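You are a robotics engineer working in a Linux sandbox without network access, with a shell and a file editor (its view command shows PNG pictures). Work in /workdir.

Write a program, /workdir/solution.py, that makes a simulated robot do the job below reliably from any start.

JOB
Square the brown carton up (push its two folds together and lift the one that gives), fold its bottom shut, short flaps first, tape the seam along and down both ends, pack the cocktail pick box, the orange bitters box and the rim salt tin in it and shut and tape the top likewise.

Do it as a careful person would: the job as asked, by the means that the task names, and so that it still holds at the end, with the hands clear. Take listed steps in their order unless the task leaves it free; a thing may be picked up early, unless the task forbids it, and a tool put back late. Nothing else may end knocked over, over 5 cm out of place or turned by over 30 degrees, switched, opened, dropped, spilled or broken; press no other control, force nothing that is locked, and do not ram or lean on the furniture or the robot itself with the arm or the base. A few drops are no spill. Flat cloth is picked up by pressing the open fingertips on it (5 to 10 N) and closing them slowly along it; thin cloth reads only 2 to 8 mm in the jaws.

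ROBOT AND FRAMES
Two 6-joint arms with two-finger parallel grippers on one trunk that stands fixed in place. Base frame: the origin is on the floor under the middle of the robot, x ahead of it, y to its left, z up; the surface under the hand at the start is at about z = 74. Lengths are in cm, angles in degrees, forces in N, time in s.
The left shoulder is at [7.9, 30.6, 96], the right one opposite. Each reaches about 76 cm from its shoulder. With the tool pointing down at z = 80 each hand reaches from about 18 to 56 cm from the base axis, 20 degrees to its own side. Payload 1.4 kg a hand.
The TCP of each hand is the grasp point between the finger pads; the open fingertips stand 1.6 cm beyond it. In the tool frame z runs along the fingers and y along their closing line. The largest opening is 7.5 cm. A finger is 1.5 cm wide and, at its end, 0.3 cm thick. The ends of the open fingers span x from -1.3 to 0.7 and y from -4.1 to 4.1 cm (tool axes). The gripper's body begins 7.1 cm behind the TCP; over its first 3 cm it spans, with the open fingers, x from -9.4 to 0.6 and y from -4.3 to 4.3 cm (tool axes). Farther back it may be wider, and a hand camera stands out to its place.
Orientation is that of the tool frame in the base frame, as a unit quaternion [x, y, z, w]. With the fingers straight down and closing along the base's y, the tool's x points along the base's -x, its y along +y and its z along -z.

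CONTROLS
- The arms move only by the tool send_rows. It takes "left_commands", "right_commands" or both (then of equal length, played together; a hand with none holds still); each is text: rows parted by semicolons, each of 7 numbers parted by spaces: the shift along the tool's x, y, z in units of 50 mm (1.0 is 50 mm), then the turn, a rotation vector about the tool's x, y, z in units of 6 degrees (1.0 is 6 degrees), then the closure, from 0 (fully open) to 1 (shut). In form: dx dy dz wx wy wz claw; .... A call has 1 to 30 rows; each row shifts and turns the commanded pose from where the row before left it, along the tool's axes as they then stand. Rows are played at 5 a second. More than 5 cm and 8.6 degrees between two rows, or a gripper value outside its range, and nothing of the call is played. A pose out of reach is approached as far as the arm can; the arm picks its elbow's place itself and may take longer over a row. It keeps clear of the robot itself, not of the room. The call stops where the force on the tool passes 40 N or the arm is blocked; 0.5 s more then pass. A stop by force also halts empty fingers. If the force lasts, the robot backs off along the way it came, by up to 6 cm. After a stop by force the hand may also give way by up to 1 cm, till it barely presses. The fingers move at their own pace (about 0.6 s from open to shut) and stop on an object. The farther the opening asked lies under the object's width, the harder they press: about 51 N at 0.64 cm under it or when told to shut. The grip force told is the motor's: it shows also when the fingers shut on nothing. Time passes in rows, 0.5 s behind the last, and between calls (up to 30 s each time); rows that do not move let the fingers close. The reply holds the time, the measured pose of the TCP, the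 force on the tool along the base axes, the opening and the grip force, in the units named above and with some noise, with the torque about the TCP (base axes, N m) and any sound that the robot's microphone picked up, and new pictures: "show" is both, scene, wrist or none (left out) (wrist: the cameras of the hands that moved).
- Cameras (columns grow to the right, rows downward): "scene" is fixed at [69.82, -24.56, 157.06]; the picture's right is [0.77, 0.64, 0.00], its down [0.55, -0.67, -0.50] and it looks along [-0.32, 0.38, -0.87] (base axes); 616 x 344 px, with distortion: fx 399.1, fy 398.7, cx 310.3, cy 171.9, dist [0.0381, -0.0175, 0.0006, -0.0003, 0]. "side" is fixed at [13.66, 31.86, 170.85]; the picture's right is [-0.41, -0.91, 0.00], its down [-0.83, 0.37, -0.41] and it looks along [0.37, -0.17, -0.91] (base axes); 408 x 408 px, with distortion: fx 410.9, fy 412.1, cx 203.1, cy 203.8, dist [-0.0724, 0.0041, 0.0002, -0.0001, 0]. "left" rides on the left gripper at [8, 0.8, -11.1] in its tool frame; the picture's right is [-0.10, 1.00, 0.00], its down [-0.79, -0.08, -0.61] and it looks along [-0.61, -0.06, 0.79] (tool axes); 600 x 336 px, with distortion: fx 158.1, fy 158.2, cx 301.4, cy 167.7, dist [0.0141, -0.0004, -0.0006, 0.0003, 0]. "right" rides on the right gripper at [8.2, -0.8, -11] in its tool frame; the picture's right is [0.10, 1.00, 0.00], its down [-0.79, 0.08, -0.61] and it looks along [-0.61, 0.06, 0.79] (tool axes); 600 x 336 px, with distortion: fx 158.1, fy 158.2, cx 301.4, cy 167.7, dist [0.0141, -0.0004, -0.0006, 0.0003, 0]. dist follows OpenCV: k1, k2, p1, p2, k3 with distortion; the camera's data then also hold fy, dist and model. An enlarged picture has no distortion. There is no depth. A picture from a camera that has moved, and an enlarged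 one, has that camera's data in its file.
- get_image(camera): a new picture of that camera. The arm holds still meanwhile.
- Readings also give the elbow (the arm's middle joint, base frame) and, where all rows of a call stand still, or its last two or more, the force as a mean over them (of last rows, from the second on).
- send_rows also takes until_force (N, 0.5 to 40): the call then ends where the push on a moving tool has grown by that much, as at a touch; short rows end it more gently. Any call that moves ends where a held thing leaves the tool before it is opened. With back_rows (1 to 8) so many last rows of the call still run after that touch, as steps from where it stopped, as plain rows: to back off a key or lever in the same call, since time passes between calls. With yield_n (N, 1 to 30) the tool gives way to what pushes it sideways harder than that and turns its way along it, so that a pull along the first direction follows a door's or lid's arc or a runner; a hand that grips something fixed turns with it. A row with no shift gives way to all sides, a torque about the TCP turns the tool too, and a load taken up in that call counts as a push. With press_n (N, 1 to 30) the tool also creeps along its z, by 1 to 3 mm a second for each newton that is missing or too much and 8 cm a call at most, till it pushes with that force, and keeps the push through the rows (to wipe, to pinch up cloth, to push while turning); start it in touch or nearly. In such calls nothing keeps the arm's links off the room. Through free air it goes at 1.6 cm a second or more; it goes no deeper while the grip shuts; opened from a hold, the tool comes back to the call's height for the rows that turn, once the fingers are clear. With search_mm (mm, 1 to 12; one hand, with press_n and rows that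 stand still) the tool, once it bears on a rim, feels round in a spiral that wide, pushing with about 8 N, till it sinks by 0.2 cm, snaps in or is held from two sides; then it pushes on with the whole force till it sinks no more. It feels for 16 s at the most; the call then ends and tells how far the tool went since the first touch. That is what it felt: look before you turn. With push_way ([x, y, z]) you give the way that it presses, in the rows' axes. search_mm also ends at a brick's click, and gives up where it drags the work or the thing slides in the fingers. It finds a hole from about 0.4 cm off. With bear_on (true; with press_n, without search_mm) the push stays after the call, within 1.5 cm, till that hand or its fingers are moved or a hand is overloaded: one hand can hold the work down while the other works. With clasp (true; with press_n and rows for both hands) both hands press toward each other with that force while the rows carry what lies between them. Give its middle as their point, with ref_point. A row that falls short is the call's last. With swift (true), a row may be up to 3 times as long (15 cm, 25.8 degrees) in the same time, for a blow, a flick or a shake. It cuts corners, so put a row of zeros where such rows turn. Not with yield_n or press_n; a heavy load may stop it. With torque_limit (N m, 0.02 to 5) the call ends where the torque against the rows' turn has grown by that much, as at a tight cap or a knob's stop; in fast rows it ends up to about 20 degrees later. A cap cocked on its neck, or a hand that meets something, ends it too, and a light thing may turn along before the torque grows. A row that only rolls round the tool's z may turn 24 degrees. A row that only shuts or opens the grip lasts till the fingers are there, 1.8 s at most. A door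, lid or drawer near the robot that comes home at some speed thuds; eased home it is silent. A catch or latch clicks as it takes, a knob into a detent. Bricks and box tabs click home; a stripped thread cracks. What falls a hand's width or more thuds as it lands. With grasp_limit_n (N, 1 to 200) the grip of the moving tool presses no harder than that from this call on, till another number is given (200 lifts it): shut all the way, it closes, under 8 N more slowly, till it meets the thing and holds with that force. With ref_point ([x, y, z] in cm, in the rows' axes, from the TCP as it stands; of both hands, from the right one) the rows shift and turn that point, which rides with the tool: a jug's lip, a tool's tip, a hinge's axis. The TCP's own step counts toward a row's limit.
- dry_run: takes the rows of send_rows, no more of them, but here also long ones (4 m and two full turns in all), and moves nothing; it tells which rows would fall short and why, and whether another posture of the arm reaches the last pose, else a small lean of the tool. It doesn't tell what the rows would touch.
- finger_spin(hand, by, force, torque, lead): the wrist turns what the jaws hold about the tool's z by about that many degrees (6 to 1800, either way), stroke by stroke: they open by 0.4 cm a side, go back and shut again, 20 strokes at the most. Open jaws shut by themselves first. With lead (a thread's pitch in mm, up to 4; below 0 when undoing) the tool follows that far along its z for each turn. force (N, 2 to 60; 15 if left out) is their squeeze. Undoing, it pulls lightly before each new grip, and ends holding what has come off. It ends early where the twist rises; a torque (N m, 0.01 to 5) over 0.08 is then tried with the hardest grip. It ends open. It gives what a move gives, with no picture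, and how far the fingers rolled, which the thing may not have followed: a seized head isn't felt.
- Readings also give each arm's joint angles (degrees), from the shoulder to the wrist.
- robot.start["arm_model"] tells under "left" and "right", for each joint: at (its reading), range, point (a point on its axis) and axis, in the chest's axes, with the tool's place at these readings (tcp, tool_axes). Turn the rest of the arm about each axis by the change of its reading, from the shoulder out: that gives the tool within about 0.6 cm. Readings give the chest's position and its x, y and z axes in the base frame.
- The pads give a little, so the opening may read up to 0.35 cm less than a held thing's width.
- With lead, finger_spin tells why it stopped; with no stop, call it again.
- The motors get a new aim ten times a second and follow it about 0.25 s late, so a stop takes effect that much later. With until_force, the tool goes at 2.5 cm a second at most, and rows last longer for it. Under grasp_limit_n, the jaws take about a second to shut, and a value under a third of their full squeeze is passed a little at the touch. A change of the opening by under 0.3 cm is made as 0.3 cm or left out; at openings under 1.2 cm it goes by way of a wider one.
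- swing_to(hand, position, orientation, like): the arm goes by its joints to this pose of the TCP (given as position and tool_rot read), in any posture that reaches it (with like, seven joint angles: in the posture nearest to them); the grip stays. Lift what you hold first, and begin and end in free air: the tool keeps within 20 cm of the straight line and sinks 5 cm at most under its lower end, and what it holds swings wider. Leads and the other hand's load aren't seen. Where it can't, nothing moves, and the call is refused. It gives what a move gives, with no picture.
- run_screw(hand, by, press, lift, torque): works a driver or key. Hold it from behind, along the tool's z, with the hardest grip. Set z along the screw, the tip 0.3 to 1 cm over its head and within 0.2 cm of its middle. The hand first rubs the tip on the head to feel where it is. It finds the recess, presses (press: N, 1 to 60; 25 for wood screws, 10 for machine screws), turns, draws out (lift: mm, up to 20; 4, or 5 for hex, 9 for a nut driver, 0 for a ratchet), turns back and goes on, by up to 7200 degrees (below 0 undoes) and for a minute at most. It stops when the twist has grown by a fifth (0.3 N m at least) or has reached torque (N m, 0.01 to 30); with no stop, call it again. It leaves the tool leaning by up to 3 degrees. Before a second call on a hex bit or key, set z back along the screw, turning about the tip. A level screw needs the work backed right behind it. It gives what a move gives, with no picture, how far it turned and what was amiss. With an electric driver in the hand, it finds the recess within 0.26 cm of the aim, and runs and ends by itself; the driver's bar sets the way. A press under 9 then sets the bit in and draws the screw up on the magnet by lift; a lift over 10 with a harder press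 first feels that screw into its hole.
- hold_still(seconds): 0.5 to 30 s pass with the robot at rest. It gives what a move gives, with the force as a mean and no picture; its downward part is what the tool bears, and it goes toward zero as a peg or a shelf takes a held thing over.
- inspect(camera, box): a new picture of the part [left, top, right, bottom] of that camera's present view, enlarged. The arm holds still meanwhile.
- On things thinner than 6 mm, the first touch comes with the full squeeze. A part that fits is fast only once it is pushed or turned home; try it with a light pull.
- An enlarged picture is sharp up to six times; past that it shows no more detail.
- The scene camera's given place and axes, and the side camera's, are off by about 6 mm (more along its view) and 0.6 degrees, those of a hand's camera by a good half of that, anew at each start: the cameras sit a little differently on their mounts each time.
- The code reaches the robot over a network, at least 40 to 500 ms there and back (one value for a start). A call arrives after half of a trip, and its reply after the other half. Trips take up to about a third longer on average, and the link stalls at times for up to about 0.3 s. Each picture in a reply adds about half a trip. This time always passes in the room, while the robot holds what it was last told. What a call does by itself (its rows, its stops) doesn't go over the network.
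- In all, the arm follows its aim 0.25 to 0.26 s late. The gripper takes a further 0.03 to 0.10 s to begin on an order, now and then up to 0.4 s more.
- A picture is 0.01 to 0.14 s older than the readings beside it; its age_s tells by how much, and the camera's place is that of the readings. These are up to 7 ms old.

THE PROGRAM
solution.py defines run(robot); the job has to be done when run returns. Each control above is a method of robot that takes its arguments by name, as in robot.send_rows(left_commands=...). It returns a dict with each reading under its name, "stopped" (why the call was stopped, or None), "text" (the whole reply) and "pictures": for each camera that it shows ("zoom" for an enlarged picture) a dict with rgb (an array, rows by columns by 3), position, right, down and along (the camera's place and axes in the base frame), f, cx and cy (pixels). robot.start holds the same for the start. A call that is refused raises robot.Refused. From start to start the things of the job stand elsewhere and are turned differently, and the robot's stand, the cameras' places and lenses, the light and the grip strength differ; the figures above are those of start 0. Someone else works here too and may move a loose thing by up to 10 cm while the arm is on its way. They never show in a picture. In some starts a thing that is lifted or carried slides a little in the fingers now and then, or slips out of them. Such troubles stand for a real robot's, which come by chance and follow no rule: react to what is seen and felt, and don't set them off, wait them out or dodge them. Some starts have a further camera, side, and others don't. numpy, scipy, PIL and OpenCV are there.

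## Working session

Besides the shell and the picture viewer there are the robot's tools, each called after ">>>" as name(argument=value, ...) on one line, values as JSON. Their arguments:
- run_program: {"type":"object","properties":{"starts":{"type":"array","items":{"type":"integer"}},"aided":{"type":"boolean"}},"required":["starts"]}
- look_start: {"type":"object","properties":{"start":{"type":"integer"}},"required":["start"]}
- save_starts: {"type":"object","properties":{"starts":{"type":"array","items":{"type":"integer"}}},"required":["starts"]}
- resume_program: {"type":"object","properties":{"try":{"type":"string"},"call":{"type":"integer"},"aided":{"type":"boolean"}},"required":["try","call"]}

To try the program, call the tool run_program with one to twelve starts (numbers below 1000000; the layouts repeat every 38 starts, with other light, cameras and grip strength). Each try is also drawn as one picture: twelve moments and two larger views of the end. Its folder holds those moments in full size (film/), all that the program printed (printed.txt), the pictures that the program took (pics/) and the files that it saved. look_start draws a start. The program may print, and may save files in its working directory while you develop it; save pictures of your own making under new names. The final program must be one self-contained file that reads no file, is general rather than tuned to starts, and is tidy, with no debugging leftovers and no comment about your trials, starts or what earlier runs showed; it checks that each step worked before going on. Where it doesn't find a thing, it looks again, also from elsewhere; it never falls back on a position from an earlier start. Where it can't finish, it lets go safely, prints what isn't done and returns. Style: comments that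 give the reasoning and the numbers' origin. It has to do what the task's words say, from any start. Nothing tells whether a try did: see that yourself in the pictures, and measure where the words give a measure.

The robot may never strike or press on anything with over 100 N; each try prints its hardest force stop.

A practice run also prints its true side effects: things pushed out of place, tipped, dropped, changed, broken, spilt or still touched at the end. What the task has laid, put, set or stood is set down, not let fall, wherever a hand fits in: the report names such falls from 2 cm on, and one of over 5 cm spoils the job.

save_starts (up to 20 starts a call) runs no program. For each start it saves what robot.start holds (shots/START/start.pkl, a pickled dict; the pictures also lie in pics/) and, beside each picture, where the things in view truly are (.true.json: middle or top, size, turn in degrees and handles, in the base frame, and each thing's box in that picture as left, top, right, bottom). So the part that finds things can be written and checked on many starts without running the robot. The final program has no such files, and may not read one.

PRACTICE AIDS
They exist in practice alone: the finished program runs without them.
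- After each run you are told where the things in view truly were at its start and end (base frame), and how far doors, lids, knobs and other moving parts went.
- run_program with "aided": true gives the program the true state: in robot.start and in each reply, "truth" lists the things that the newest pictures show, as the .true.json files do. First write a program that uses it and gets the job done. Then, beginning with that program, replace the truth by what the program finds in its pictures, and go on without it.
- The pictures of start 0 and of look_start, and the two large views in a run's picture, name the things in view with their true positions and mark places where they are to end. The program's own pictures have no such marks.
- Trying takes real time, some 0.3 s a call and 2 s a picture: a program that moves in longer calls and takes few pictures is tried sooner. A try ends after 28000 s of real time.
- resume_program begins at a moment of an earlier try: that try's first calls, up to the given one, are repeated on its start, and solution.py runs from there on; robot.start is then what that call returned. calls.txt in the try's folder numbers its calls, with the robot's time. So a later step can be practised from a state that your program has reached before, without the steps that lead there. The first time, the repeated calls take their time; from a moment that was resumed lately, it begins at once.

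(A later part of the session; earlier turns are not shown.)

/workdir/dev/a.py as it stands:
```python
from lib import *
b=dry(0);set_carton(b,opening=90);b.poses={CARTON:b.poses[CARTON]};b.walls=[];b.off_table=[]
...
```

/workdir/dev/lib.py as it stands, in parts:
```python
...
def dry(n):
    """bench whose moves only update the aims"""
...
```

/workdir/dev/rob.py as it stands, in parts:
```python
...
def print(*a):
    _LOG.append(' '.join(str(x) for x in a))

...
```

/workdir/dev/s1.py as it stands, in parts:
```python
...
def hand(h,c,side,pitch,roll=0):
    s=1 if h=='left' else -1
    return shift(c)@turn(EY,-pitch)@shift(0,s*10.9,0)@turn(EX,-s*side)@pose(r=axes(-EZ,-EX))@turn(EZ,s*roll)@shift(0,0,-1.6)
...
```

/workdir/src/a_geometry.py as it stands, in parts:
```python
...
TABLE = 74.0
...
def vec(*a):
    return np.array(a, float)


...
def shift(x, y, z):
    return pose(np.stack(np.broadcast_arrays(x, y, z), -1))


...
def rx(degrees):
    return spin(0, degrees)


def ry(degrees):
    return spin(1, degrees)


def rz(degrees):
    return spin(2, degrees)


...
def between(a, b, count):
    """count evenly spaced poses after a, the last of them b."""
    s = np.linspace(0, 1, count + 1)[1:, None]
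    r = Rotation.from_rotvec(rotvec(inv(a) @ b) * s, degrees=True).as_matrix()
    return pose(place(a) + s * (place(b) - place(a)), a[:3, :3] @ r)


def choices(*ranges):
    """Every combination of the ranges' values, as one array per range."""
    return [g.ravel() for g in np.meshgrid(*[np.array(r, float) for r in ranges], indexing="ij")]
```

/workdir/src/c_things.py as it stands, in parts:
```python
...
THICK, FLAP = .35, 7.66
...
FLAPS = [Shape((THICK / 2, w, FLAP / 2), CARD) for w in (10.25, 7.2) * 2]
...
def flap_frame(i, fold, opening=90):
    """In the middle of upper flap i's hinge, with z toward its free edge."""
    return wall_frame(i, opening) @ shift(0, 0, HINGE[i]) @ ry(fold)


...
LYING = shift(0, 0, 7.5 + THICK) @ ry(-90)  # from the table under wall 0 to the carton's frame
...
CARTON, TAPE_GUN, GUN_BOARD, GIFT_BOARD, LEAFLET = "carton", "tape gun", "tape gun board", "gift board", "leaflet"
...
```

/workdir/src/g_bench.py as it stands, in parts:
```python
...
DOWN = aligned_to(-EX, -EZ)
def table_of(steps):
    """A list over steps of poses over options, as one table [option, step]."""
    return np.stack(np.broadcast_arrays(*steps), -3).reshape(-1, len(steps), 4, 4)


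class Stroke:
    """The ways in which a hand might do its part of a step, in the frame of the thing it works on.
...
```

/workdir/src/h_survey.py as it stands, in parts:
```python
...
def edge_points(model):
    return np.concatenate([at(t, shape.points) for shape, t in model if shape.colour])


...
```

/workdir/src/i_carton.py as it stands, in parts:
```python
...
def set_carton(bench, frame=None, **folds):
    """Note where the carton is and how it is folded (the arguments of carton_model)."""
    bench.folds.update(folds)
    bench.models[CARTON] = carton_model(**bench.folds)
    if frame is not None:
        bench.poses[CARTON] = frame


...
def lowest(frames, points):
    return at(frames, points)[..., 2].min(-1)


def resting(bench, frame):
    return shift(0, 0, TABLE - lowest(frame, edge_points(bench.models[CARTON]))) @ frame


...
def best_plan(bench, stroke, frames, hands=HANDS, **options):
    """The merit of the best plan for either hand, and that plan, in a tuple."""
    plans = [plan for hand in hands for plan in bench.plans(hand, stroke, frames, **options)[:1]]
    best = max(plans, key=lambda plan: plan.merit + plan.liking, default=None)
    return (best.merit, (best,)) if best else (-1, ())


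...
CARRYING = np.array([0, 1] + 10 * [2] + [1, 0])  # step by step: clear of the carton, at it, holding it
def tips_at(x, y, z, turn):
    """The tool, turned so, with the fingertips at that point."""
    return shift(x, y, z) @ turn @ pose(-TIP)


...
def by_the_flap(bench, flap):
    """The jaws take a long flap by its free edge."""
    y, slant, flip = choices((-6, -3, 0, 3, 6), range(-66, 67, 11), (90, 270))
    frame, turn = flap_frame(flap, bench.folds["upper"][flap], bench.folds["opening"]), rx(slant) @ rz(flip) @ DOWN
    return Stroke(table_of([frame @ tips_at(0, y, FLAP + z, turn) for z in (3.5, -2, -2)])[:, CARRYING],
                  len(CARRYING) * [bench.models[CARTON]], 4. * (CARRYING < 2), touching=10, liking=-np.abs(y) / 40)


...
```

```bash
cd /workdir && cat src/k_fold.py src/l_handle.py
```

```text
# ---------------------------------------------------------------- folding
# These strokes are laid out at a flap's hinge, with x pointing into the carton and z up.

# The shut fingers are a pyramid. These are its edges, from the tip.
RIDGES = np.array([(x, y, -3.9) for x in (0, -4.4) for y in (-1.4, 1.4)])
CREASE = (35, 22, 35, 22)  # N cm that hold a flap shut
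OVERLAP = 2.2  # how far from a flap's edge it is touched
LEVEL, DUCKED = 93, 112  # how far a long flap is folded, and a short one held down meanwhile
LETTING_GO = 3  # the number of steps in which a fold ends


def hinge_frame(flap):
    return wall_frame(flap) @ shift(0, 0, HINGE[flap])


def folded(folds, flap, fold):
    return [fold if i == flap else other for i, other in enumerate(folds)]


def springs_to(depth):
    """Where a flap comes to rest after it has been held at that angle for some seconds."""
    return .6 * depth


def any_way(tilts):
    """Turns of the tool, with its axis so far from straight down."""
    toward, tilt, roll = choices(range(0, 360, 30), tilts, range(0, 360, 30))
    return rz(toward) @ ry(tilt) @ rz(roll) @ DOWN


def leaning(turn):
    """How far the fingers' foremost ridge leans toward +x."""
    ridges = at(turn, RIDGES)
    return angle(ridges[..., 0], ridges[..., 2]).max(-1)


def folding(flap, upper, lower, depth, places=(-3, 0, 3)):
    """The strokes that fold a flap down to depth degrees: one for the flap, one that backs the opposite wall.

    Far past level, the jaws straddle the wall and nip the flap against it.
    """
    start, rest, straddle = min(upper[flap], 0), springs_to(depth), depth > 135
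    folds = [start, start, *np.linspace(start, depth, int((depth - start) / 13) + 2), max(rest, 80), rest, rest]
    if straddle:
        lean, last, pitch, flip, y = choices((-25, 0, 25, 45), (-8, 0, 8), range(-48, 49, 12), (90, 270), (-4.5, -2, 0, 2, 4.5))
        upright = rx(pitch) @ rz(flip) @ DOWN
    else:
        upright = any_way((8, 22, 36, 50, 65))
        way, lean, y = choices(range(len(upright)), (-25, 0, 25), places)
        upright, last = upright[way.astype(int)], 0
    tools, widths, forces = [], [], []
    for step, fold in enumerate(folds):
        pushing, off = 1 < step < len(folds) - LETTING_GO, 2.2 * (step in (0, 1, len(folds) - 1))
        share = np.interp(fold, (20, 80), (0, 1)) if step < len(folds) - LETTING_GO else 1
        turn = ry(share * last + (1 - share) * lean) @ upright
        # A ridge that leans over the flap meets its edge before the tip meets its face.
        slope = 90 - np.clip(leaning(turn), fold, max(fold, 80))
        x, _, z = at(ry(fold), (-.3, 0, FLAP)) + at(ry(max(fold, 30)), -off * EX)
        widths.append(straddle * np.interp(fold, (100, 130, 165), (6.6, 4.4, 1.3)))
        overlap = np.interp(fold, (100, 155), (OVERLAP, 4))
        x, z = x - overlap * cos(slope), z - overlap * sin(slope)
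        inner = np.sign(turn[:, 0, 1]) * widths[-1] / 2
        tools.append(hinge_frame(flap) @ tips_at(x, y, z, turn) @ shift(0, -inner, 0))
        forces.append(pushing * CREASE[flap] * min(.2 + (fold - start) / 70, 1) / (FLAP - overlap) * at(ry(fold), EX))
    scenes = [carton_model(90, folded(upper, flap, fold), lower) for fold in folds]
    push = Stroke(table_of(tools), scenes, widths, forces @ hinge_frame(flap)[:3, :3].T, touching=6,
                  liking=-np.abs(y) / 30 - np.abs(last) / 80 - np.abs(lean) / 400)
    turn, offs = any_way((10, 30, 50, 70)), [2.5] + (len(folds) - 2) * [.6] + [2.5]
    turn = turn[leaning(turn) < 36]
    hook = np.tan(np.radians(np.maximum(leaning(turn), 0)))
    back = Stroke(table_of([hinge_frame(flap - 2) @ tips_at(-off - 2 * hook, 0, -2, turn) for off in offs]), scenes, touching=6, liking=-hook / 3,
                  forces=np.outer(np.maximum(np.array(forces)[:, 0], 0), hinge_frame(flap - 2)[:3, 0]))
    return push, back


def ducking(flap, y, back):
    """Back the wall opposite a long flap with one finger, while the other holds down the short flap at y."""
    pitch, lean, yaw, flip = choices(range(20, 71, 7), (-20, -10, 0, 10), (-20, -10, 0, 10, 20), (90, 270))
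    turn = ry(lean) @ rz(yaw) @ rx(np.sign(y) * pitch) @ rz(flip) @ DOWN
    stages = np.array([0, 1] + (len(back.scenes) - 4) * [2] + [1, 0])  # straight down at last, or the carton is dragged along
    low = HINGE[1] - HINGE[0] + at(ry(DUCKED), (-.3, 0, 10.7 - abs(y)))[2]
    tools = [hinge_frame(flap - 2) @ tips_at(*tip, turn) @ shift(0, -2 * np.sign(turn[:, 0, 1]), 0)
             for tip in ((2, -1.7 * y, 3.5), (2.4, -y, 2), (3.2, -y, low))]
    return Stroke(table_of(tools)[:, stages], back.scenes, 4., back.forces - np.outer(stages == 2, 6 * EZ),
                  touching=7, slack=.3, liking=-np.abs(lean) / 60 - np.abs(yaw) / 100)


def pinning(flap, scenes):
    """Press a long flap shut, and with it the short ones. The carton is then held by its friction on the table."""
    turn = any_way((8, 22, 36, 50))
    turn = turn[leaning(turn) < 36]
    folds = np.array([28, 65] + (len(scenes) - 4) * [90] + [65, 28])
    return Stroke(table_of([hinge_frame(flap) @ tips_at(*at(ry(fold), (-.3, 0, 4)), turn) for fold in folds]), scenes,
                  forces=np.outer(np.interp(folds, (55, 90), (0, 13)), -EZ), touching=4)


def either_way(bench, strokes, frame):
    """The merit of the best plans for two strokes, whichever hand takes which, and those plans."""
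    return max([both_plans(bench, strokes[::way], frame) for way in (1, -1)], key=liked)


def fold_planner(bench, flap, depth):
    """Over the tall goods, short flap 3 cannot be creased far enough to stay down by itself."""
    upper, lower = bench.folds["upper"], bench.folds["lower"]
    if flap % 2 or not bench.packed:
        push, back = folding(flap, upper, lower, depth)
    elif is_down(bench, flap - 2, LEVEL):
        push, back = folding(flap, upper, lower, depth, [0])
        back = pinning(flap - 2, back.scenes)
    else:
        y = 7.2 * (1 - flap)
        push, back = folding(flap, folded(upper, 3, DUCKED), lower, depth, [.9 * y])
        back = ducking(flap, y, back)
    return lambda frame: either_way(bench, (push, back), frame)


def is_down(bench, flap, depth):
    return bench.folds["upper"][flap] > min(springs_to(depth) - 14, 50)  # lower down, its angle hardly shows


def fold_down(bench, flap, depth):
    """Fold a flap, and tell whether it has stayed down."""
    plans = begin(bench, position(bench, lambda bench: fold_planner(bench, flap, depth)), "fold it")
    with bench.attempt():
        bench.play(plans, STEPS[:-LETTING_GO])
        bench.rig.robot.hold_still(seconds=7)  # the crease sets with time
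        note(ctruth())
        bench.play(plans, STEPS[-LETTING_GO:])
    upper = bench.folds["upper"]
    kept = upper if flap % 2 else np.maximum(upper, (0, 88, 0, 88))  # a long flap keeps the short ones down
    set_carton(bench, upper=folded(kept, flap, springs_to(depth)))
    look(bench, [flap], 3, [dict(upper=folded(upper, flap, fold)) for fold in (3, 25)])
    return is_down(bench, flap, depth)


def fold_pair(bench, depths):
    """Fold two opposite flaps to their depths, the handier one first."""
    tight = 2 * (bench.folds["opening"] < 90)  # the long flap toward which short flap 1 is skewed
    flaps = sorted(depths, key=lambda flap: (flap == tight) / 2 - fold_planner(bench, flap, depths[flap])(bench.poses[CARTON])[0])
    return all(fold_down(bench, flap, depths[flap]) for flap in flaps)


def fold_shut(bench):
    """The long flaps jam on short ones that stand up at all, so these are creased as far as the goods allow."""
    for _ in range(5):
        standing = {flap: LEVEL for flap in (0, 2) if not is_down(bench, flap, LEVEL)}
        if len(standing) < 2 or fold_pair(bench, {1: 150, 3: 116} if bench.packed else {1: 156, 3: 156}):
            if fold_pair(bench, standing):
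                return
    raise Trouble("a flap does not stay folded")


def turn_over(bench):
    if bench.folds["lower"] == OPEN:
        set_carton(bench, bench.poses[CARTON] @ ry(180), opening=180 - bench.folds["opening"], upper=OPEN, lower=SHUT)
    stand_up(bench)


# ---------------------------------------------------------------- taking up and setting down

GUN_WEIGHT, GUN_MIDDLE = 3.6, vec(2.5, -.5, 0)
LIFT = 5.


def locate(bench, name, hand=None):
    """Find a loose thing anew; if it does not show from here, look for it with that hand's camera."""
    views = pictures(bench)
    for _ in range(3):
        t, model, others = bench.poses[name], bench.models[name], bench.solids(name)
        x, share, count = fit(lambda x: moved(slid(t, x), model), (2, 2, 10), views, others)
        results = [(share * (count > 15), slid(t, x))]
        if first(results[0]) < .5:
            results += [find(model, views, vec(*place(t)[:2], TABLE + base + RESTS[name]), 16, TURNS[name], others)[::-1]
                        for base in (BOARD, 0)]
        share, t = max(results, key=first)
        note('locate', name, share, len(results), terr(name, t))
        if share > .35:
            bench.poses[name] = t
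            return
        views += tour(bench, hand or min(HANDS, key=lambda hand: norm(MOUNT[hand] - place(t))), place(bench.poses[name]), 3)
    raise Trouble(f"the {name} is lost from sight")


def grasping(name, tools, liking=0., grasps=None):
    """Come down on a thing with open jaws. Played backward, it is letting go."""
    above = shift(0, 0, LIFT) @ tools
    return Stroke(table_of([above, shift(0, 0, LIFT / 2) @ tools, tools]), 3 * [MODELS[name]], min(WIDTHS[name] + 2.6, WIDE),
                  touching=10, liking=liking, grasps=np.arange(len(tools)) if grasps is None else grasps)


@functools.cache
def grasp_tools(name):
    """The ways to hold a thing, as the tool's poses in its frame, and how they are liked."""
    along, heights = {TAPE_GUN: ((-6.5, -8, -10), [-1.6]), PICKS: (np.arange(-3, 3.1, .75), [-.3]),
                      BITTERS: (range(-3, 4), (-.4, .7)), SALT: ([-.2], (-.4, .6))}[name]
    x, z, yaw, pitch = choices(along, heights, (0, 180)[:1 + (name == TAPE_GUN)], (-50, -40, -30, -20, -10, *range(0, 33, 4)))
    return (tips_at(x, HANDLE_Y * (name == TAPE_GUN), z, rz(yaw) @ ry(pitch) @ DOWN),
            -np.abs(pitch) / 300 - np.abs(x) / 40 - (z - z.min()) / 12)


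@functools.cache
def any_grasp(name):
    tools, liking = grasp_tools(name)
    grasps, alike = choices(range(len(tools)), range(0, 360, {TAPE_GUN: 360, SALT: 20}.get(name, 180)))
    grasps = grasps.astype(int)
    return grasping(name, rz(alike) @ tools[grasps], liking[grasps], grasps)


def matching(takes, leaves):
    """The merit of the best plans for taking and for leaving a thing that hold it alike, and those plans."""
    best = {plan.grasp: plan for plan in leaves[::-1]}
    pairs = [(plan, best[plan.grasp]) for plan in takes if plan.grasp in best]
    return max([(min(a.merit, b.merit), (a, b)) for a, b in pairs], key=liked, default=(-1, ()))


def reach_for(bench, name, planner):
    """Bring a hand over the thing, and see that it has stayed put meanwhile. Returns the planner's plans."""
    for _ in range(4):
        t = bench.poses[name]
        merit, plans = planner(t)
        if not plans:
            raise Trouble(f"the hands cannot get at the {name}")
        note('take', name, merit, plans[0].hand)
        bench.ready(plans[0])
        locate(bench, name, plans[0].hand)
        change = bench.poses[name] @ inv(t)
        if norm(at(change @ t, BALLS[name][:, :3]) - at(t, BALLS[name][:, :3])).max() < 1.2:
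            plans[0].frames = change @ plans[0].frames
            bench.ready(plans[0])
            return plans
    raise Trouble(f"the {name} does not stay put")


def take(bench, name, plan):
    rig, hand, t = bench.rig, plan.hand, bench.poses[name]
    bench.play([plan])
    bench.grip({hand: 0}, grasp_limit_n=200 if name == TAPE_GUN else 15)  # the goods' boxes are thin
    held = inv(plan.frames[-1] @ plan.tools[-1]) @ t
    bench.held[hand] = name, held, plan
    if not holds(bench, hand):
        del bench.held[hand]
        bench.grip({hand: WIDE})
        bench.play([plan], STEPS[::-1])
        raise Trouble(f"the fingers have missed the {name}")
    bench.homes.setdefault(name, bench.poses.pop(name))
    bench.cargo[hand] = cargo_of(name, held)
    if name == TAPE_GUN:
        rig.borne[hand] = [(at(held, GUN_MIDDLE), GUN_WEIGHT * EZ)]
    rig.move({hand: bench.postures(plan)[::-1]}, 5)


def cargo_of(name, held):
    return np.column_stack([at(held, BALLS[name][:, :3]), BALLS[name][:, 3]])


def holds(bench, hand):
    return abs(bench.rig.opening(hand) - WIDTHS[bench.held[hand][0]] + .1) < .5


def let_go(bench, hand, width):
    del bench.held[hand]
    bench.cargo[hand], bench.rig.borne[hand] = NOTHING, []
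    bench.rig.move({hand: [bench.rig.aim[hand]]}, 4)
    bench.grip({hand: width})


def set_down(bench, plan):
    hand, name = plan.hand, bench.held[plan.hand][0]
    bench.clear_way(plan)
    bench.go(hand, bench.postures(plan)[0], 15)
    bench.rig.move({hand: bench.postures(plan)}, 4)
    let_go(bench, hand, plan.stroke.widths[-1])
    bench.poses[name] = plan.frames[-1]
    bench.play([plan], STEPS[::-1], 8)


def empty_hands(bench):
    """Put what is still held back where it was taken from, and find what has fallen."""
    for hand, (name, held, plan) in list(bench.held.items()):
        if holds(bench, hand):
            set_down(bench, plan)
        else:
            t = bench.rig.tool(hand) @ held
            let_go(bench, hand, WIDE)
            bench.poses[name] = shift(t[0, 3], t[1, 3], TABLE + RESTS[name]) @ rz(heading(t))
            bench.draw_back()
            locate(bench, name)


def fetching(bench, name, hand, start):
    """The planner for taking the thing from the start to some goal."""
    def plans(t):
        return bench.plans(hand, any_grasp(name), t, [name], 200)

    takes = plans(start)
    return lambda goal: matching(takes, takes and plans(goal))


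def transfer(bench, name, goal):
    plans = reach_for(bench, name, lambda t: max([fetching(bench, name, hand, t)(goal) for hand in HANDS], key=liked))
    take(bench, name, plans[0])
    set_down(bench, plans[1])
    locate(bench, name)


def resting_places(bench, name):
    """Poses in which the thing lies free, wholly on a board or wholly on the table; the nearest first."""
    t, balls = bench.poses[name], BALLS[name]
    x, y, turn, base = choices(range(-30, 31, 2), range(-30, 31, 2), range(-180, 180, 15) if name != SALT else [0], (0, BOARD))
    poses = shift(t[0, 3] + x, t[1, 3] + y, TABLE + base + RESTS[name]) @ rz(heading(t) + turn)
    order = np.argsort(np.hypot(x, y) + np.abs(turn) / 15)
    poses, base = poses[order], base[order]
    points, foot = at(poses, balls[:, :3]), balls[:, 3] > RESTS[name] - .1
    off_boards = gaps(points[:, foot] * (1, 1, 0) + TABLE * EZ, bench.solids(*set(bench.poses) - {GUN_BOARD, GIFT_BOARD}))
    steady = np.where(base > 0, off_boards.max(1) < .1, (off_boards - balls[foot, 3]).min(1) > 1.5)
    steady &= gaps(points[:, foot], bench.off_table).min(1) > 4
    room = gaps(points, bench.solids(name, GUN_BOARD, GIFT_BOARD) + bench.walls + TRUNK) - balls[:, 3]
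    return poses[steady & (room.min(1) > 3)]


def within_reach(bench, name, judge):
    """If the judge does not like where the thing lies, lay it where it does."""
    t = bench.poses[name]
    if (merit := judge(t)) < .3:
        fetchers = [fetching(bench, name, hand, t) for hand in HANDS]
        goal, better = best_of(resting_places(bench, name)[:3000],
                               [judge, lambda goal: max(fetch(goal)[0] for fetch in fetchers)], .7)
        note('fetch', name, merit, better, goal is not None and (place(goal) - place(t), heading(goal) - heading(t)))
        if goal is not None and better > merit + .1:
            transfer(bench, name, goal)
```

```bash
cd /workdir && cat src/m_tape.py src/n_pack.py src/z_job.py dev/hook.py dev/full.py dev/a.py dev/lib.py
```

```text
# ---------------------------------------------------------------- taping
# The seam's frame lies on the shut flaps, with x the way that the gun travels.

SEAM = shift(0, 0, HINGE[0] + THICK / 2) @ rz(90)
END, LEG = 10.5 + THICK, 5.5  # the end walls' outer faces, and how far the tape goes down them
# Only with the hand's camera toward its nose can the wrist hang the gun nose down.
GUN_GRASP = shift(-6.5, HANDLE_Y, 0) @ rz(180) @ DOWN
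PRESSING = 4  # the number of steps in which the long flaps are pressed shut
CUTTING = 3  # the number of steps in which the tape is cut


def gun_stroke(steps, scene, held, liking):
    """Each step is the roller's (x, z), how far the nose points forward, and the roller's (x, z) force."""
    tools = [SEAM @ shift(x, 0, z) @ ry(-lean) @ aligned_to(-EZ, EY) @ pose(-ROLLER) @ inv(held) for x, z, lean, *_ in steps]
    return Stroke(table_of(tools), len(steps) * [scene], forces=[SEAM[:3, :3] @ (ahead, 0, up) for *_, ahead, up in steps],
                  touch=at(held, ROLLER), cargo=cargo_of(TAPE_GUN, held), liking=liking)


def taping(bench):
    """The strokes of the hand that holds the carton and of the gun: at the near end, along the top, at the far end.

    The tape sticks only under a few newtons, more than the carton's friction on the table takes.
    So the other hand presses on the flaps ahead of the gun at first, and beside it at last.
    """
    held = bench.held[RIGHT][1] if RIGHT in bench.held else inv(GUN_GRASP)
    upper, lower, r = bench.folds["upper"], bench.folds["lower"], ROLLER_RADIUS
    shut = carton_model(90, SHUT, lower)
    near, far = vec(8, 16, 25), vec(-56, -64, -72)  # so that the gun's frame and its blade clear the end walls
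    # At an edge, the roller is let round it before the push changes direction, or it would catch there.
    steps = PRESSING * [(-END - r - 3, -LEG, near, 0, 0)] + [
        (-END - r - .5, -LEG, near, 0, 0), (-END - r, -LEG, near, 4, 0), (-END - r, -2.5, near, 4, 0), (-END - r, -.5, near, 4, 0),
        (-END - r, r, near, 4, 0), (-END + 1.3, r + .2, near, 0, 0), (-END + 1.7, r, near, 0, -7), (-5.5, r, near, 0, -8)]
    y, yaw, pitch, flip = choices((0, 2, 4), (-30, -15, 0, 15, 30), range(-60, 61, 15), (90, 270))
    holding = [(7.2, 7, 0), (7.2, 3.2, 2), (6, 1.7, 10)] + (len(steps) - 3) * [(5, .3, 16)]
    ahead = Stroke(table_of([tips_at(0, y, SEAM[2, 3] + z, rz(yaw) @ rx(pitch) @ rz(flip) @ DOWN) for _, z, _ in holding]),
                   [carton_model(90, np.maximum(upper, fold), lower) for fold in (0, 54, 70)] + (len(steps) - 3) * [shut],
                   [width for width, *_ in holding], [-force * EZ for *_, force in holding], touching=4, liking=-np.abs(yaw) / 150 - y / 15)
    near_end = ahead, gun_stroke(steps, shut, held, -np.abs(near - 16) / 100)

    steps = [(-5, r, 12, 0, -8), (-1, r, -10, 0, -9), (3.5, r, -35, 0, -8), (8, r, far, 0, -6)]
    top = gun_stroke(steps, shut, held, -np.abs(far + 64) / 100)

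    steps = 2 * [(8, r, far, 0, -6)] + [
        (END - .6, r, far, 0, -6), (END + r + .2, -1.3, far, 0, 0), (END + r, -1.6, far, -4, 0), (END + r, -2.5, far, -4, 0),
        (END + r, -LEG, far, -4, 0), (END + r, -LEG, -45, -4, 0), (END + r + .9, -LEG, -26, -3, 0), (END + r + 3.5, -LEG, -26, 0, 0)]
    turn = any_way((8, 22, 38, 52, 66))
    way, x, y = choices(range(len(turn)), (-5.2, 0, 5.2), (-6, -2, 2, 6))
    heights = [3] + (len(steps) - 1) * [.3]
    beside = Stroke(table_of([tips_at(x, y, SEAM[2, 3] + z, turn[way.astype(int)]) for z in heights]), len(steps) * [shut],
                    forces=[-17 * (z < 1) * EZ for z in heights], liking=-np.abs(x) / 40 - np.abs(y - 1) / 30)
    return near_end, top, (beside, gun_stroke(steps, shut, held, -np.abs(far + 64) / 100))


def gun_taking(bench, t):
    return best_plan(bench, grasping(TAPE_GUN, GUN_GRASP[None]), t, [RIGHT], things=[TAPE_GUN])


def seam_planner(bench):
    """The planner for taping from whichever end is handier. Its plans are those for the near end."""
    near_end, top, far_end = taping(bench)

    def plan(frame):
        merit = 1
        for stroke in (far_end[1], near_end[1], top):
            if (merit := min(merit, best_plan(bench, stroke, frame, [RIGHT])[0])) < 0:
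                return -1, ()
        near, plans = both_plans(bench, near_end, frame)
        merit = min(merit, near, both_plans(bench, far_end, frame, 300)[0] if plans else -1)
        return (merit, plans) if merit > 0 else (-1, ())
    return lambda frame: max(plan(frame), plan(frame @ rz(180)), key=first)


def rolled(bench, plans, part):
    """Play these steps, and tell whether the tape was heard running off the roll without parting."""
    bench.rig.heard = ""
    bench.play(plans, part, speed=4)
    return "rip" in bench.rig.heard and "snap" not in bench.rig.heard


def lay_strip(bench):
    """One pass of the gun. Tells whether the tape has run from the foot of the near leg to that of the far one."""
    plans = begin(bench, seam_planner(bench), "tape it")
    (_, top, far_end), frame = taping(bench), plans[0].frames[0]
    bench.play(plans, STEPS[:PRESSING], speed=4)
    bench.play(plans, STEPS[PRESSING:PRESSING + 2], speed=3)  # the tape may part and start anew while the roller settles
    ran = [rolled(bench, plans, STEPS[PRESSING + 2:PRESSING + 4]), rolled(bench, plans, STEPS[PRESSING + 4:])]
    if not all(ran) or bench.lag(plans[1]) > 3:
        note(ran, bench.lag(plans[1]))
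        bench.play(plans[1:], STEPS[::-1])
        bench.play(plans[:1], STEPS[:1])
        return False
    set_carton(bench, upper=SHUT)
    bench.play(plans[:1], STEPS[:1])
    plans, last = best_plan(bench, top, frame, [RIGHT])[1], both_plans(bench, far_end, frame, 3000)[1]
    if not plans or not last:
        return False
    bench.stand_by(LEFT, plans[0])
    ran.append(rolled(bench, plans, STEPS[:]))
    bench.grip({LEFT: 0})
    bench.play(last[1:], STEPS[:1])
    bench.go(LEFT, bench.postures(last[0])[0])
    bench.play(last, STEPS[:2], speed=4)
    ran += [rolled(bench, last, STEPS[2:-CUTTING - 1]), rolled(bench, last, STEPS[-CUTTING - 1:-CUTTING])]
    note(ran, ctruth())
    with bench.attempt():
        bench.play(last, STEPS[-CUTTING:])
        bench.play(last[:1], STEPS[:1])
        bench.stand_by(LEFT, last[1])
    return all(ran)


def shows_tape(bench, views):
    """Tell whether both halves of the seam are of a clearly stronger colour than the flaps beside it."""
    x, y = np.meshgrid(np.linspace(-9, 9, 10), (-1.2, 1.2, -5, 5))
    points = at(bench.poses[CARTON] @ SEAM, np.stack([x, y, 0 * x], -1))
    strength = np.ma.array([norm(view.read(view.chroma, view.project(points))) for view in views],
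                           mask=[~view.shows(points) for view in views])
    ratios = strength[:, :2] / np.ma.median(strength[:, 2:], (1, 2), keepdims=True)
    note('tape ratio', [np.ma.median(half) for half in np.split(ratios, 2, 2)])
    return all(np.ma.median(half) > 1.2 for half in np.split(ratios, 2, 2))


def tape_seam(bench):
    for _ in range(3):
        within_reach(bench, TAPE_GUN, lambda t: gun_taking(bench, t)[0])
        position(bench, seam_planner)
        rest, = reach_for(bench, TAPE_GUN, lambda t: gun_taking(bench, t))
        take(bench, TAPE_GUN, rest)
        laid = lay_strip(bench)
        set_down(bench, rest)
        if shows_tape(bench, look(bench, alternatives=[dict(upper=(54, 90, 54, 90))])) and laid:
            set_carton(bench, upper=SHUT)
            return
    raise Trouble("the tape does not stick")


def put_gun_back(bench):
    home, t = bench.homes[TAPE_GUN], bench.poses[TAPE_GUN]
    if norm(place(t) - place(home)) > 2 or abs(wrap(heading(t) - heading(home))) > 12:
        transfer(bench, TAPE_GUN, home)


# ---------------------------------------------------------------- packing
# The whole hand goes into the carton. It fits only lengthwise, and leaning toward the middle line.
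# The two tall goods keep out of the sweep of the short flap at -y, so that this can be creased deep.

FLOOR = -HINGE[1] + THICK / 2
RIM = HINGE[0] + FLAP
BERTHS = {PICKS: (-3.2, -3.5), BITTERS: (2.1, 2), SALT: (-3.4, 6.1)}  # or mirrored across the middle line


def berth(name, side):
    x, y = BERTHS[name]
    return shift(side * x, y, FLOOR + RESTS[name]) @ rz(90)


def packing(bench, name, side):
    """Lower the thing on the middle line, then swing it out to its berth.

    Above the rim the hand may be tilted, since the arm cannot hold it upright so high. The thing
    is let go a little above the floor, which keeps the hand's camera off the rim.
    """
    tools, goal = grasp_tools(name)[0], berth(name, side)
    ways, yaws = ([180], (11, 17, 23)) if name == SALT else ((0, 180), [0])
    grasps, way, yaw, lean, drop, entry = choices(np.flatnonzero(tools[:, 0, 2] < 0), ways, yaws, vec(-6, 0, 6) + {PICKS: 21, BITTERS: 8, SALT: 11}[name], (1, 1.5), range(0, 360, 60))
    grasps, steps, outward = grasps.astype(int), [], np.sign(goal[0, 3])
    for lift in np.linspace(RIM - FLOOR + 2.5, 0, 12):
        out, high = np.interp(lift, (2.5, 9), (1, 0)), np.interp(lift, (11, 19), (0, 1))
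        steps.append(shift(goal[0, 3] * out, goal[1, 3] * (1 - high / 2), goal[2, 3] + lift + drop)
                     @ rz(entry) @ rx(18 * high) @ rz(-entry) @ ry(-outward * out * lean)
                     @ rz(90 + way - outward * out * yaw) @ tools[grasps])
    scene = bench.models[CARTON] + [part for other in GOODS[:GOODS.index(name)] for part in moved(berth(other, side), MODELS[other])]
    return Stroke(table_of(steps), len(steps) * [scene], WIDTHS[name] + .8, touching=0, liking=-drop / 4, grasps=grasps, slack=.3)


def packing_planner(bench):
    """The planner for the goods that are still out. In place of plans, it tells how the berths are best laid out."""
    layouts = [(0, bench.side)] if bench.packed else list(itertools.product((0, 180), (1, -1)))
    names = [name for name in GOODS if name not in bench.packed]
    strokes = {side: [packing(bench, name, side) for name in names] for _, side in layouts[:2]}
    # A hand that is far from the goods needs them passed over.
    weights = {hand: .7 if norm(place(bench.poses[GIFT_BOARD]) - MOUNT[hand]) > 66 else 1 for hand in HANDS}

    def plan(frame):
        def judge(index, layout):
            hand, (turn, side) = layout
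            return weights[hand] * best_plan(bench, strokes[side][index], frame @ rz(turn), [hand])[0]

        layout, merit = best_of(itertools.product(HANDS, layouts), [functools.partial(judge, i) for i in range(len(names))])
        return (merit, layout[1]) if layout else (-1, layouts[0])
    return plan


def put_in(bench, name):
    turn, bench.side = position(bench, packing_planner)(bench.poses[CARTON])[1]
    turn_frame(bench, turn)
    stroke = packing(bench, name, bench.side)
    packs = {hand: bench.plans(hand, stroke, bench.poses[CARTON], most=999) for hand in HANDS}

    def planner(t):
        return max([matching(bench.plans(hand, any_grasp(name), t, [name], 999), packs[hand]) for hand in HANDS], key=liked)

    within_reach(bench, name, lambda t: planner(t)[0])
    taking, plan = reach_for(bench, name, planner)
    take(bench, name, taking)
    bench.clear_way(plan)
    bench.go(plan.hand, bench.postures(plan)[0], 15)
    look(bench)
    plan.frames = np.broadcast_to(bench.poses[CARTON], plan.tools.shape)
    bench.rig.move({plan.hand: bench.postures(plan)}, 6)
    note(ctruth())
    let_go(bench, plan.hand, plan.stroke.widths[-1])
    note(ctruth())
    bench.play([plan], STEPS[::-1], 7)
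    bench.poses[name] = bench.poses[CARTON] @ berth(name, bench.side)
    if not lies_inside(bench, name):
        raise Trouble(f"the {name} is not in the carton")


def lies_inside(bench, name):
    views = look(bench)
    t = bench.poses.pop(name)
    x, share, count = fit(lambda x: moved(slid(t, x), MODELS[name]), (2, 2, 10), views, bench.solids())
    note('packed', name, x, share, count, terr(name, slid(t, x)))
    bench.packed[name] = inv(bench.poses[CARTON]) @ slid(t, x)
    return True


# ---------------------------------------------------------------- the job

JOB = [("find the things", survey),
       ("square the carton up", square_up),
       ("stand it bottom up", stand_up),
       ("fold its bottom shut", fold_shut),
       ("tape the bottom", tape_seam),
       ("turn it over", turn_over),
       *[(f"pack the {name}", functools.partial(put_in, name=name)) for name in GOODS],
       ("fold its top shut", fold_shut),
       ("tape the top", tape_seam),
       ("put the tape gun back", put_gun_back)]


def persist(bench, step):
    """Do a step, taking stock after each mishap. Returns the last mishap if it cannot be done."""
    mishap = None
    for _ in range(4):
        try:
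            if mishap and step is not survey:
                empty_hands(bench)
                bench.draw_back()
                look(bench)
            step(bench)
            return None
        except (Trouble, bench.rig.robot.Refused) as reason:
            note('MISHAP', repr(reason), where())
            mishap = reason
            bench.rig.take_up()
    return mishap


def run(robot):
    bench = Bench(Rig(robot))
    for done, (_, step) in enumerate(JOB):
        if mishap := persist(bench, step):
            with contextlib.suppress(Trouble, robot.Refused):
                empty_hands(bench)
            print(f"Stopped: {mishap}. Not done: " + "; ".join(what for what, _ in JOB[done:]))
            break
    if CARTON in bench.poses:
        bench.draw_back()


# ================= dev hook
import pickle, base64, traceback, time as _time, sys as _sys, io as _io
np.set_printoptions(precision=1, suppress=True, linewidth=220)
_LOG = []
class Spy:
    def __init__(s, robot, n=0):
        s.r, s.n, s.start, s.Refused, s.truth, s.now, s.calls = robot, n, robot.start, robot.Refused, {}, {}, []
        s.take(robot.start)
    def take(s, r):
        s.now = {t['name']: t for t in r.get('truth', [])}; s.truth.update(s.now)
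    def __getattr__(s, k):
        f = getattr(s.r, k)
        def g(**kw):
            s.n += 1
            r = f(**kw); s.take(r)
            s.calls.append((s.n, k, {a: b for a, b in r.items() if a not in ('pictures', 'text')}))
            if r.get('heard'): note('   heard', r['heard'])
            return r
        return g
def note(*a):
    _LOG.append('%d ' % SPY.n + ' '.join('%.2f' % x if isinstance(x, float) else str(x) for x in a))
def ctruth():
    T = SPY.now
    a = lambda k: '%d' % round(T['brown carton ' + k]['now']) if 'brown carton ' + k in T else '-'
    c = T.get('brown carton', {})
    return ' '.join(str(x) for x in ['|C', *c.get('centre', []), 'y', c.get('yaw'), 't', c.get('tilt'), 'W', a('left wall'), 'b', *[a(k + ' bottom flap') for k in ('left', 'right', 'front', 'back')], 't', *[a(k + ' top flap') for k in ('left', 'right', 'front', 'back')]])
class _P(pickle.Pickler):
    def persistent_id(s, o):
        if isinstance(o, Spy): return 'SPY'
        if isinstance(o, type) and globals().get(o.__name__) is o and o.__module__ == __name__: return o.__name__
class _U(pickle.Unpickler):
    def persistent_load(s, k): return globals()[k]
def dumps(o):
    b = _io.BytesIO(); _P(b).dump(o); return b.getvalue()
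def loads(b): return _U(_io.BytesIO(b)).load()
def checkpoint(bench, name):
    note('== checkpoint', name); open(f'cp_{name}_{SPY.n}.pkl', 'wb').write(dumps(bench))
def zoom(bench, cam, P, half):
    v = bench.rig.view(cam); u, w = v.project(np.array(P, float)); r = half * v.focus[0] / norm(P - place(v.eye)); H, W = v.rgb.shape[:2]
    SPY.inspect(camera=cam, box=[int(max(u - r, 0)), int(max(w - r, 0)), int(min(u + r, W)), int(min(w + r, H))])
VIEWS = []
_view = Rig.view
def view_(s, *a, **k):
    v = _view(s, *a, **k); v.raw = np.uint8(v.rgb.clip(0, 255)); v.call = SPY.n; v.truth = dict(SPY.now); w = View.__new__(View); w.__dict__.update(v.__dict__, rgb=None, chroma=None); VIEWS.append(w); return v
Rig.view = view_
def run(robot):
    global SPY
    SPY = Spy(robot, CALL)
    try:
        if STATE:
            bench = loads(base64.b64decode(STATE))
            for o, k, v in ((bench, 'held', {}), (bench, 'packed', {}), (bench, 'homes', {}), (bench.rig, 'borne', {h: [] for h in HANDS})): o.__dict__.setdefault(k, v)
        else:
            bench = Bench(Rig(SPY))
        main(bench)
    except Exception:
        note('FAIL', ' < '.join('%s:%d' % (f.name, f.lineno) for f in traceback.extract_tb(_sys.exc_info()[2])[:0:-1]), repr(_sys.exc_info()[1]))
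    finally:
        for v in VIEWS: v.rgb = cv2.imencode('.png', v.raw)[1]; v.chroma = v.raw = None
        open('views.pkl', 'wb').write(dumps(VIEWS)); open('end.pkl', 'wb').write(dumps(bench))
        open('log.txt', 'w').write('\n'.join(_LOG) + '\n'); pickle.dump((SPY.calls, SPY.truth), open('calls.pkl', 'wb'))
def cerr(frame, opening):
    T = SPY.now; W = np.array([place(frame @ wall_frame(i, opening)) for i in range(4)]); out = []
    for k in ('brown carton', 'brown carton back wall', 'brown carton left wall', 'brown carton right wall'):
        if k in T: d = W - T[k]['centre']; out.append(d[norm(d).argmin()])
    return 'err %s %.1f ' % (np.mean(out, 0), norm(np.array(out)).max()) + ctruth() if out else ''
def trace(bench, plans, a, b, every=1, frame=None, speed=5):
    for i in range(a, b, every):
        j = min(i + every, b); bench.play(plans, STEPS[i:j], speed)
        R = (bench.poses[CARTON] if frame is None else frame)[:3, :3]
        note(j - 1, *[(at(bench.rig.tool(p.hand), p.stroke.touch) - at(p.frames[j - 1] @ p.tools[j - 1], p.stroke.touch)) @ R for p in plans], ctruth())
def terr(name, t):
    T = SPY.now.get('red tape gun' if name == TAPE_GUN else name) or SPY.now.get(name)
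    return 'err %s %.1f' % (place(t) - T['centre'], wrap(2 * (heading(t) - T.get('yaw', 0))) / 2) if T else ''
_position = position
def position(bench, planning):
    open(f'cp_at{SPY.n}_{SPY.n}.pkl', 'wb').write(dumps(bench)); return _position(bench, planning)
def fine(bench, plans, a, n, frame=None):
    """from step a-1 to a in n parts"""
    K = bench.poses[CARTON]
    for s in np.linspace(0, 1, n + 1)[1:]:
        mix = lambda t: t[a - 1] * (1 - s) + t[a] * s
        bench.rig.move({p.hand: [mix(bench.postures(p))] for p in plans}, 5, {p.hand: [(p.stroke.touch, p.frames[a][:3, :3] @ mix(p.stroke.forces))] for p in plans}, {p.hand: mix(p.stroke.widths) for p in plans})
        note(*[at(inv(K) @ bench.rig.tool(p.hand), p.stroke.touch) for p in plans], ctruth())
def where():
    return ' < '.join('%s:%d' % (f.name, f.lineno) for f in traceback.extract_tb(_sys.exc_info()[2])[:0:-1])
def job(bench, a=0, b=99):
    rig = bench.rig; t0 = _time.time()
    if FROM:
        rig.reply = SPY.start; a = bench.__dict__.get('stage', a)
    for i, (what, step) in list(enumerate(JOB))[a:b]:
        bench.stage = i; open(f'cp_s{i}_{SPY.n}.pkl', 'wb').write(dumps(bench)); note(f'== s{i}', what, '%.0fs' % (_time.time() - t0), 'cpu %.0f' % _time.process_time())
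        if mishap := persist(bench, step):
            note('GAVE UP', what, mishap); break
    else: note('DONE %.0fs' % (_time.time() - t0))
    bench.draw_back()
    for c in bench.rig.seats: zoom(bench, c, place(bench.poses[CARTON]), 17)
def main(bench): job(bench)
from lib import *
b=dry(0);set_carton(b,opening=90);b.poses={CARTON:b.poses[CARTON]};b.walls=[];b.off_table=[]
for name,R,lower in (('tube',LYING,OPEN),):
    set_carton(b,R,lower=lower);p=tipping(b);t0=time.time();print(name)
    for y in (0,12,24):
        print(y,' | '.join(''.join('%d'%(9.9*max(0,p(resting(b,shift(x,y,0)@rz(a)@R))[0])) for a in range(-60,61,15)) for x in (30,35,40,45)))
import glob as _g,os,sys,time
os.environ['OMP_NUM_THREADS']='1';os.environ['OPENBLAS_NUM_THREADS']='1'
from common import truth,start,save,grid,loadpic,ortho,pickle,json,glob
for _f in sorted(_g.glob('/workdir/src/*.py')): exec(compile(open(_f).read(),_f,'exec'))
np.set_printoptions(precision=2,suppress=True,linewidth=200)
class Fake:
    def __init__(s,n): s.start=start(n)
FLAT=moved(LYING,carton_model(2))
def trueposes(T):
    P={};T=dict(T)
    if 'red tape gun' in T: T['tape gun']=T['red tape gun']
    if 'brown carton back wall' in T:
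        c=T['brown carton back wall'];a=c['axis'];yaw=T['brown carton']['yaw']+90 if 'brown carton' in T else angle(-a[1],-a[0])
        P[CARTON]=shift(*c['centre'][:2],74)@rz(yaw)@shift(0,7.5,0)
    for k in MODELS:
        if k in T: P[k]=pose(T[k]['centre'])@rz(T[k]['yaw']+90*(k=='tape gun board'))
    return P
def show(v,model,others=(),sc=1.5,reach=.4):
    im=cv2.resize(v.rgb.clip(0,255).astype(np.uint8),None,fx=sc,fy=sc,interpolation=cv2.INTER_CUBIC)
    o=Outline(v,model,others);a=o.pixels.copy();o.match(reach)
    for p,q,f,s in zip(a,o.pixels,o.found,o.scale):
        ok=f and norm(p-q)/s<.2
        cv2.circle(im,tuple(np.int32((p+.5)*sc).tolist()),1,(0,255,0) if ok else (255,0,255),-1)
    return im
class _U(pickle.Unpickler):
    def persistent_load(s,k): return globals().get(k)
def load(f): return _U(open(sorted(glob.glob('/workdir/runs/'+f))[-1],'rb')).load()
def views(run):
    V=load(run+'/views.pkl')
    for v in V:
        v.rgb=(cv2.imdecode(v.rgb,1) if v.rgb.ndim<3 else v.rgb).astype(np.float32);soft=cv2.GaussianBlur(v.rgb,(0,0),.8)+6;v.chroma=-1.5*np.diff(soft)/soft.sum(-1,keepdims=True)
    return V
def note(*a): print(*a)
def sv(n):
    D,poses,faults,seats,T,E=pickle.load(open(f'/tmp/sv{n}.pkl','rb'));V=[]
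    for d in D: v=View.__new__(View);v.__dict__.update(d);v.stance={h:s[::2] for h,s in v.stance.items()};V.append(v)
    b=Bench(Rig(Fake(n%38)));b.rig.recalibrate({h:np.delete(f,12) for h,f in faults.items()},seats);b.poses=poses;b.models[CARTON]=FLAT
    return b,V,T,E
def crop(v,P,half,size=300,model=None):
    u=v.project(P);r=half*v.focus[0]/dot(P-place(v.eye),v.eye[:3,2]);k=size/2/r
    M=np.array([[k,0,size/2-k*u[0]],[0,k,size/2-k*u[1]]]);im=cv2.warpAffine(v.rgb.clip(0,255).astype(np.uint8),M,(size,size),flags=cv2.INTER_CUBIC)
    for sh,t in model or []:
        if not hasattr(sh,'points'): sh=Shape(sh.half,CARD,sh.round)
        for p in v.project(at(t,sh.points)): cv2.circle(im,tuple(np.int32(np.round(M@[*p,1])).tolist()),1,(0,255,255),-1)
    return im
ALL=(0,7,13,17,21,22,12,16,3,9,28,35)
def bench(n):
    P,W,O,F=pickle.load(open(f'/workdir/dev/b{n}.pkl','rb'));b=Bench(Rig(Fake(n)));b.rig.recalibrate(F,b.rig.seats)
    P[CARTON]=P[CARTON]@shift(0,-7.5,0);b.poses=P;b.models[CARTON]=FLAT;b.walls=[(Shape(h),t) for h,t in W];b.off_table=[(Shape(h),t) for h,t in O];b.rig.aim={h:PARKED for h in HANDS}
    return b
class Dummy:
    def hold_still(s,**k): pass
def dry(n):
    """bench whose moves only update the aims"""
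    global look
    b=bench(n);r=b.rig;r.robot=Dummy();set_carton(b,b.poses[CARTON]@LYING)
    def move(paths,speed=8,loads=None,widths=None,rest=1,**o):
        for h,q in paths.items(): r.aim[h]=np.array(q)[-1];r.width[h]=float(np.ravel((widths or {}).get(h,r.width[h]))[-1])
    r.move=move;r.opening=lambda h:r.width[h];r.posture=lambda h:r.aim[h]
    G=globals();G['look']=lambda *a,**k:None;G['locate']=G['feel_gun']=G['look'];G['holds']=lambda *a:True
    return b
def top(b,extra=(),plans=(),sc=3.2):
    im=np.full((int(130*sc),int(160*sc),3),255,np.uint8)
    P=lambda p:np.int32(np.stack([(80-p[...,1])*sc,(105-p[...,0])*sc],-1))
    def draw(model,c):
        for sh,t in model:
            if sh.round: pts=np.array([(sh.half[0]*cos(a),sh.half[0]*sin(a),z*sh.half[2]) for a in range(0,360,20) for z in (-1,1)])
            else: pts=np.array(list(itertools.product((-1,1),repeat=3)))*sh.half
            cv2.polylines(im,[cv2.convexHull(P(at(t,pts)))],True,c,1)
    draw(TRUNK,(0,0,0));draw(b.walls,(0,0,255));draw(b.off_table,(0,160,0));draw(b.solids(),(180,100,0));draw(extra,(255,0,0))
    for pl in plans:
        for p,r in zip(pl.balls[len(pl.balls)//2],pl.radii): cv2.circle(im,tuple(P(p).tolist()),int(r*sc),(120,120,120),1)
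    for h in HANDS: cv2.circle(im,tuple(P(MOUNT[h]).tolist()),4,(0,0,0),-1)
    return im
def ctruth(): return ''
def why(b,hand,q):
    body,o=b.body(hand),b.body(OTHER[hand]);B=body.balls(q);d={k:moved(t,b.models[k]) for k,t in b.poses.items()};d.update(walls=b.walls,table=TABLE_TOP,ceil=CEILING)
    r={k:(gaps(B,m)-body.radii)[body.part>0].min() for k,m in d.items()};r['own']=own_gap(body,B)+1;r['other']=gap_between(B,body.radii,o.balls(b.rig.aim[o.arm.hand]),o.radii)
    return np.int32(q),{k:round(float(v),1) for k,v in r.items() if v<4}
_go=Bench.go
def go_(s,hand,goal,*a,**k):
    try: _go(s,hand,goal,*a,**k)
    except Trouble:
        print(hand,'from',*why(s,hand,s.rig.aim[hand]),'to',*why(s,hand,goal));raise
Bench.go=go_
```

```bash
cd /workdir/dev && cat > a.py <<'E'
from lib import *
b=dry(0);set_carton(b,opening=90);b.poses={CARTON:b.poses[CARTON]};b.walls=[];b.off_table=[]
set_carton(b,LYING)
print(LYING)
for f in (0,2):
    s=by_the_flap(b,f);print(f,len(s.tools))
F=resting(b,shift(36,0,0)@LYING)
print(F, flap_frame(0,0)[:3,3], (F@flap_frame(0,0))[:3,3],(F@flap_frame(2,0))[:3,3])
for g in resting(b,F@ry(vec(90,-90))): print(g)
E
python3 a.py; ls ../runs | tail -14
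```

```text
[[ 0.    0.   -1.    0.  ]
 [ 0.    1.    0.    0.  ]
 [ 1.    0.    0.    7.85]
 [ 0.    0.    0.    1.  ]]
0 86
2 86
[[ 0.    0.   -1.   36.  ]
 [ 0.    1.    0.    0.  ]
 [ 1.    0.    0.   81.85]
 [ 0.    0.    0.    1.  ]] [-7.67  0.    5.05] [30.95  0.   74.17] [30.95 -0.   89.52]
[[ 1.    0.    0.   36.  ]
 [ 0.    1.    0.    0.  ]
 [ 0.    0.    1.   86.71]
 [ 0.    0.    0.    1.  ]]
[[-1.    0.   -0.   36.  ]
 [ 0.    1.    0.    0.  ]
 [ 0.    0.   -1.   86.71]
 [ 0.    0.    0.    1.  ]]
055_start0
056_start0
057_start0
058_start0
059_start0
060_start1
060_start2
060_start5
060_start6
061_start6
062_start1
062_start2
062_start5
062_start6
```

```bash
cd /workdir/dev && cat > a.py <<'E'
from lib import *
b=dry(0);set_carton(b,opening=90);b.poses={CARTON:b.poses[CARTON]};b.walls=[];b.off_table=[]
set_carton(b,LYING);P=edge_points(b.models[CARTON])
def grip(flap):
    w=FLAPS[flap].half[1]
    y, slant, flip = choices(np.linspace(-w+2.2,w-2.2,5), range(-108, 109, 12), (90, 270))
    frame, turn = flap_frame(flap,0,90), rx(slant) @ rz(flip) @ DOWN
    s=Stroke(table_of([frame @ tips_at(0, y, FLAP -2.2, turn)@shift(0,0,-back) for back in (5.5,0,0)])[:, CARRYING],
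                  len(CARRYING) * [b.models[CARTON]], 4. * (CARRYING < 2), touching=10, grasps=np.arange(len(y)))
    s.info=np.stack([y,slant,flip],1);return s
S={f:grip(f) for f in (1,2,3)};print({f:len(s.tools) for f,s in S.items()})
def plan(s,start,goal):
    way=np.concatenate([[start], between(start, goal, 7)]);lifted = shift(0, 0, TABLE + 1 - lowest(way, P)) @ way
    frames = np.concatenate([3 * [start], lifted, 3 * [goal]])
    return best_plan(b,s,frames)
for x in (30,35,40,45):
  for y,a in ((0,0),(10,0),(0,30),(10,30),(10,-30)):
    F=resting(b,shift(x,y,0)@rz(a)@LYING);out=[]
    for f,s in S.items():
        R=[]
        for dx,dy,da in itertools.product((-6,0,6),(-8,0,8),(-40,0,40)):
            G=resting(b,shift(x+dx,y+dy,0)@rz(a+da));m,p=plan(s,F,G)
            if p: R.append((round(m,2),dx,dy,da,p[0].hand[0],tuple(np.int32(s.info[p[0].grasp]).tolist())))
        out.append('%d:%d %s'%(f,len(R),' '.join(map(str,max(R))) if R else ''))
    print(x,y,a,' | '.join(out))
E
time python3 a.py
```

```text
{1: 82, 2: 74, 3: 82}
30 0 0 1:0  | 2:0  | 3:0 
30 10 0 1:0  | 2:0  | 3:0 
30 0 30 1:0  | 2:0  | 3:0 
30 10 30 1:1 0.7 -6 -8 40 l (-2, 72, 90) | 2:0  | 3:0 
30 10 -30 1:0  | 2:0  | 3:0 
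35 0 0 1:0  | 2:0  | 3:0 
35 10 0 1:0  | 2:0  | 3:0 
35 0 30 1:0  | 2:0  | 3:6 0.7 6 -8 40 l (5, -60, 270)
35 10 30 1:1 0.71 -6 -8 40 l (0, 60, 90) | 2:0  | 3:3 0.82 0 -8 40 l (5, -48, 90)
35 10 -30 1:9 0.53 6 8 -40 r (-2, 72, 90) | 2:0  | 3:0 
40 0 0 1:0  | 2:0  | 3:0 
40 10 0 1:0  | 2:0  | 3:0 
40 0 30 1:0  | 2:0  | 3:5 1.0 6 -8 40 l (5, -48, 90)
40 10 30 1:0  | 2:0  | 3:2 0.94 -6 -8 40 l (5, -48, 90)
40 10 -30 1:8 0.74 6 8 -40 r (-5, 60, 90) | 2:0  | 3:0 
45 0 0 1:0  | 2:0  | 3:0 
45 10 0 1:0  | 2:0  | 3:0 
45 0 30 1:0  | 2:0  | 3:5 1.0 0 -8 40 l (5, -60, 270)
45 10 30 1:0  | 2:0  | 3:2 0.66 -6 -8 40 l (5, -36, 90)
45 10 -30 1:8 1.0 0 8 -40 r (-2, 72, 90) | 2:0  | 3:0 
real	0m4.927s
user	0m4.837s
sys	0m0.061s
```

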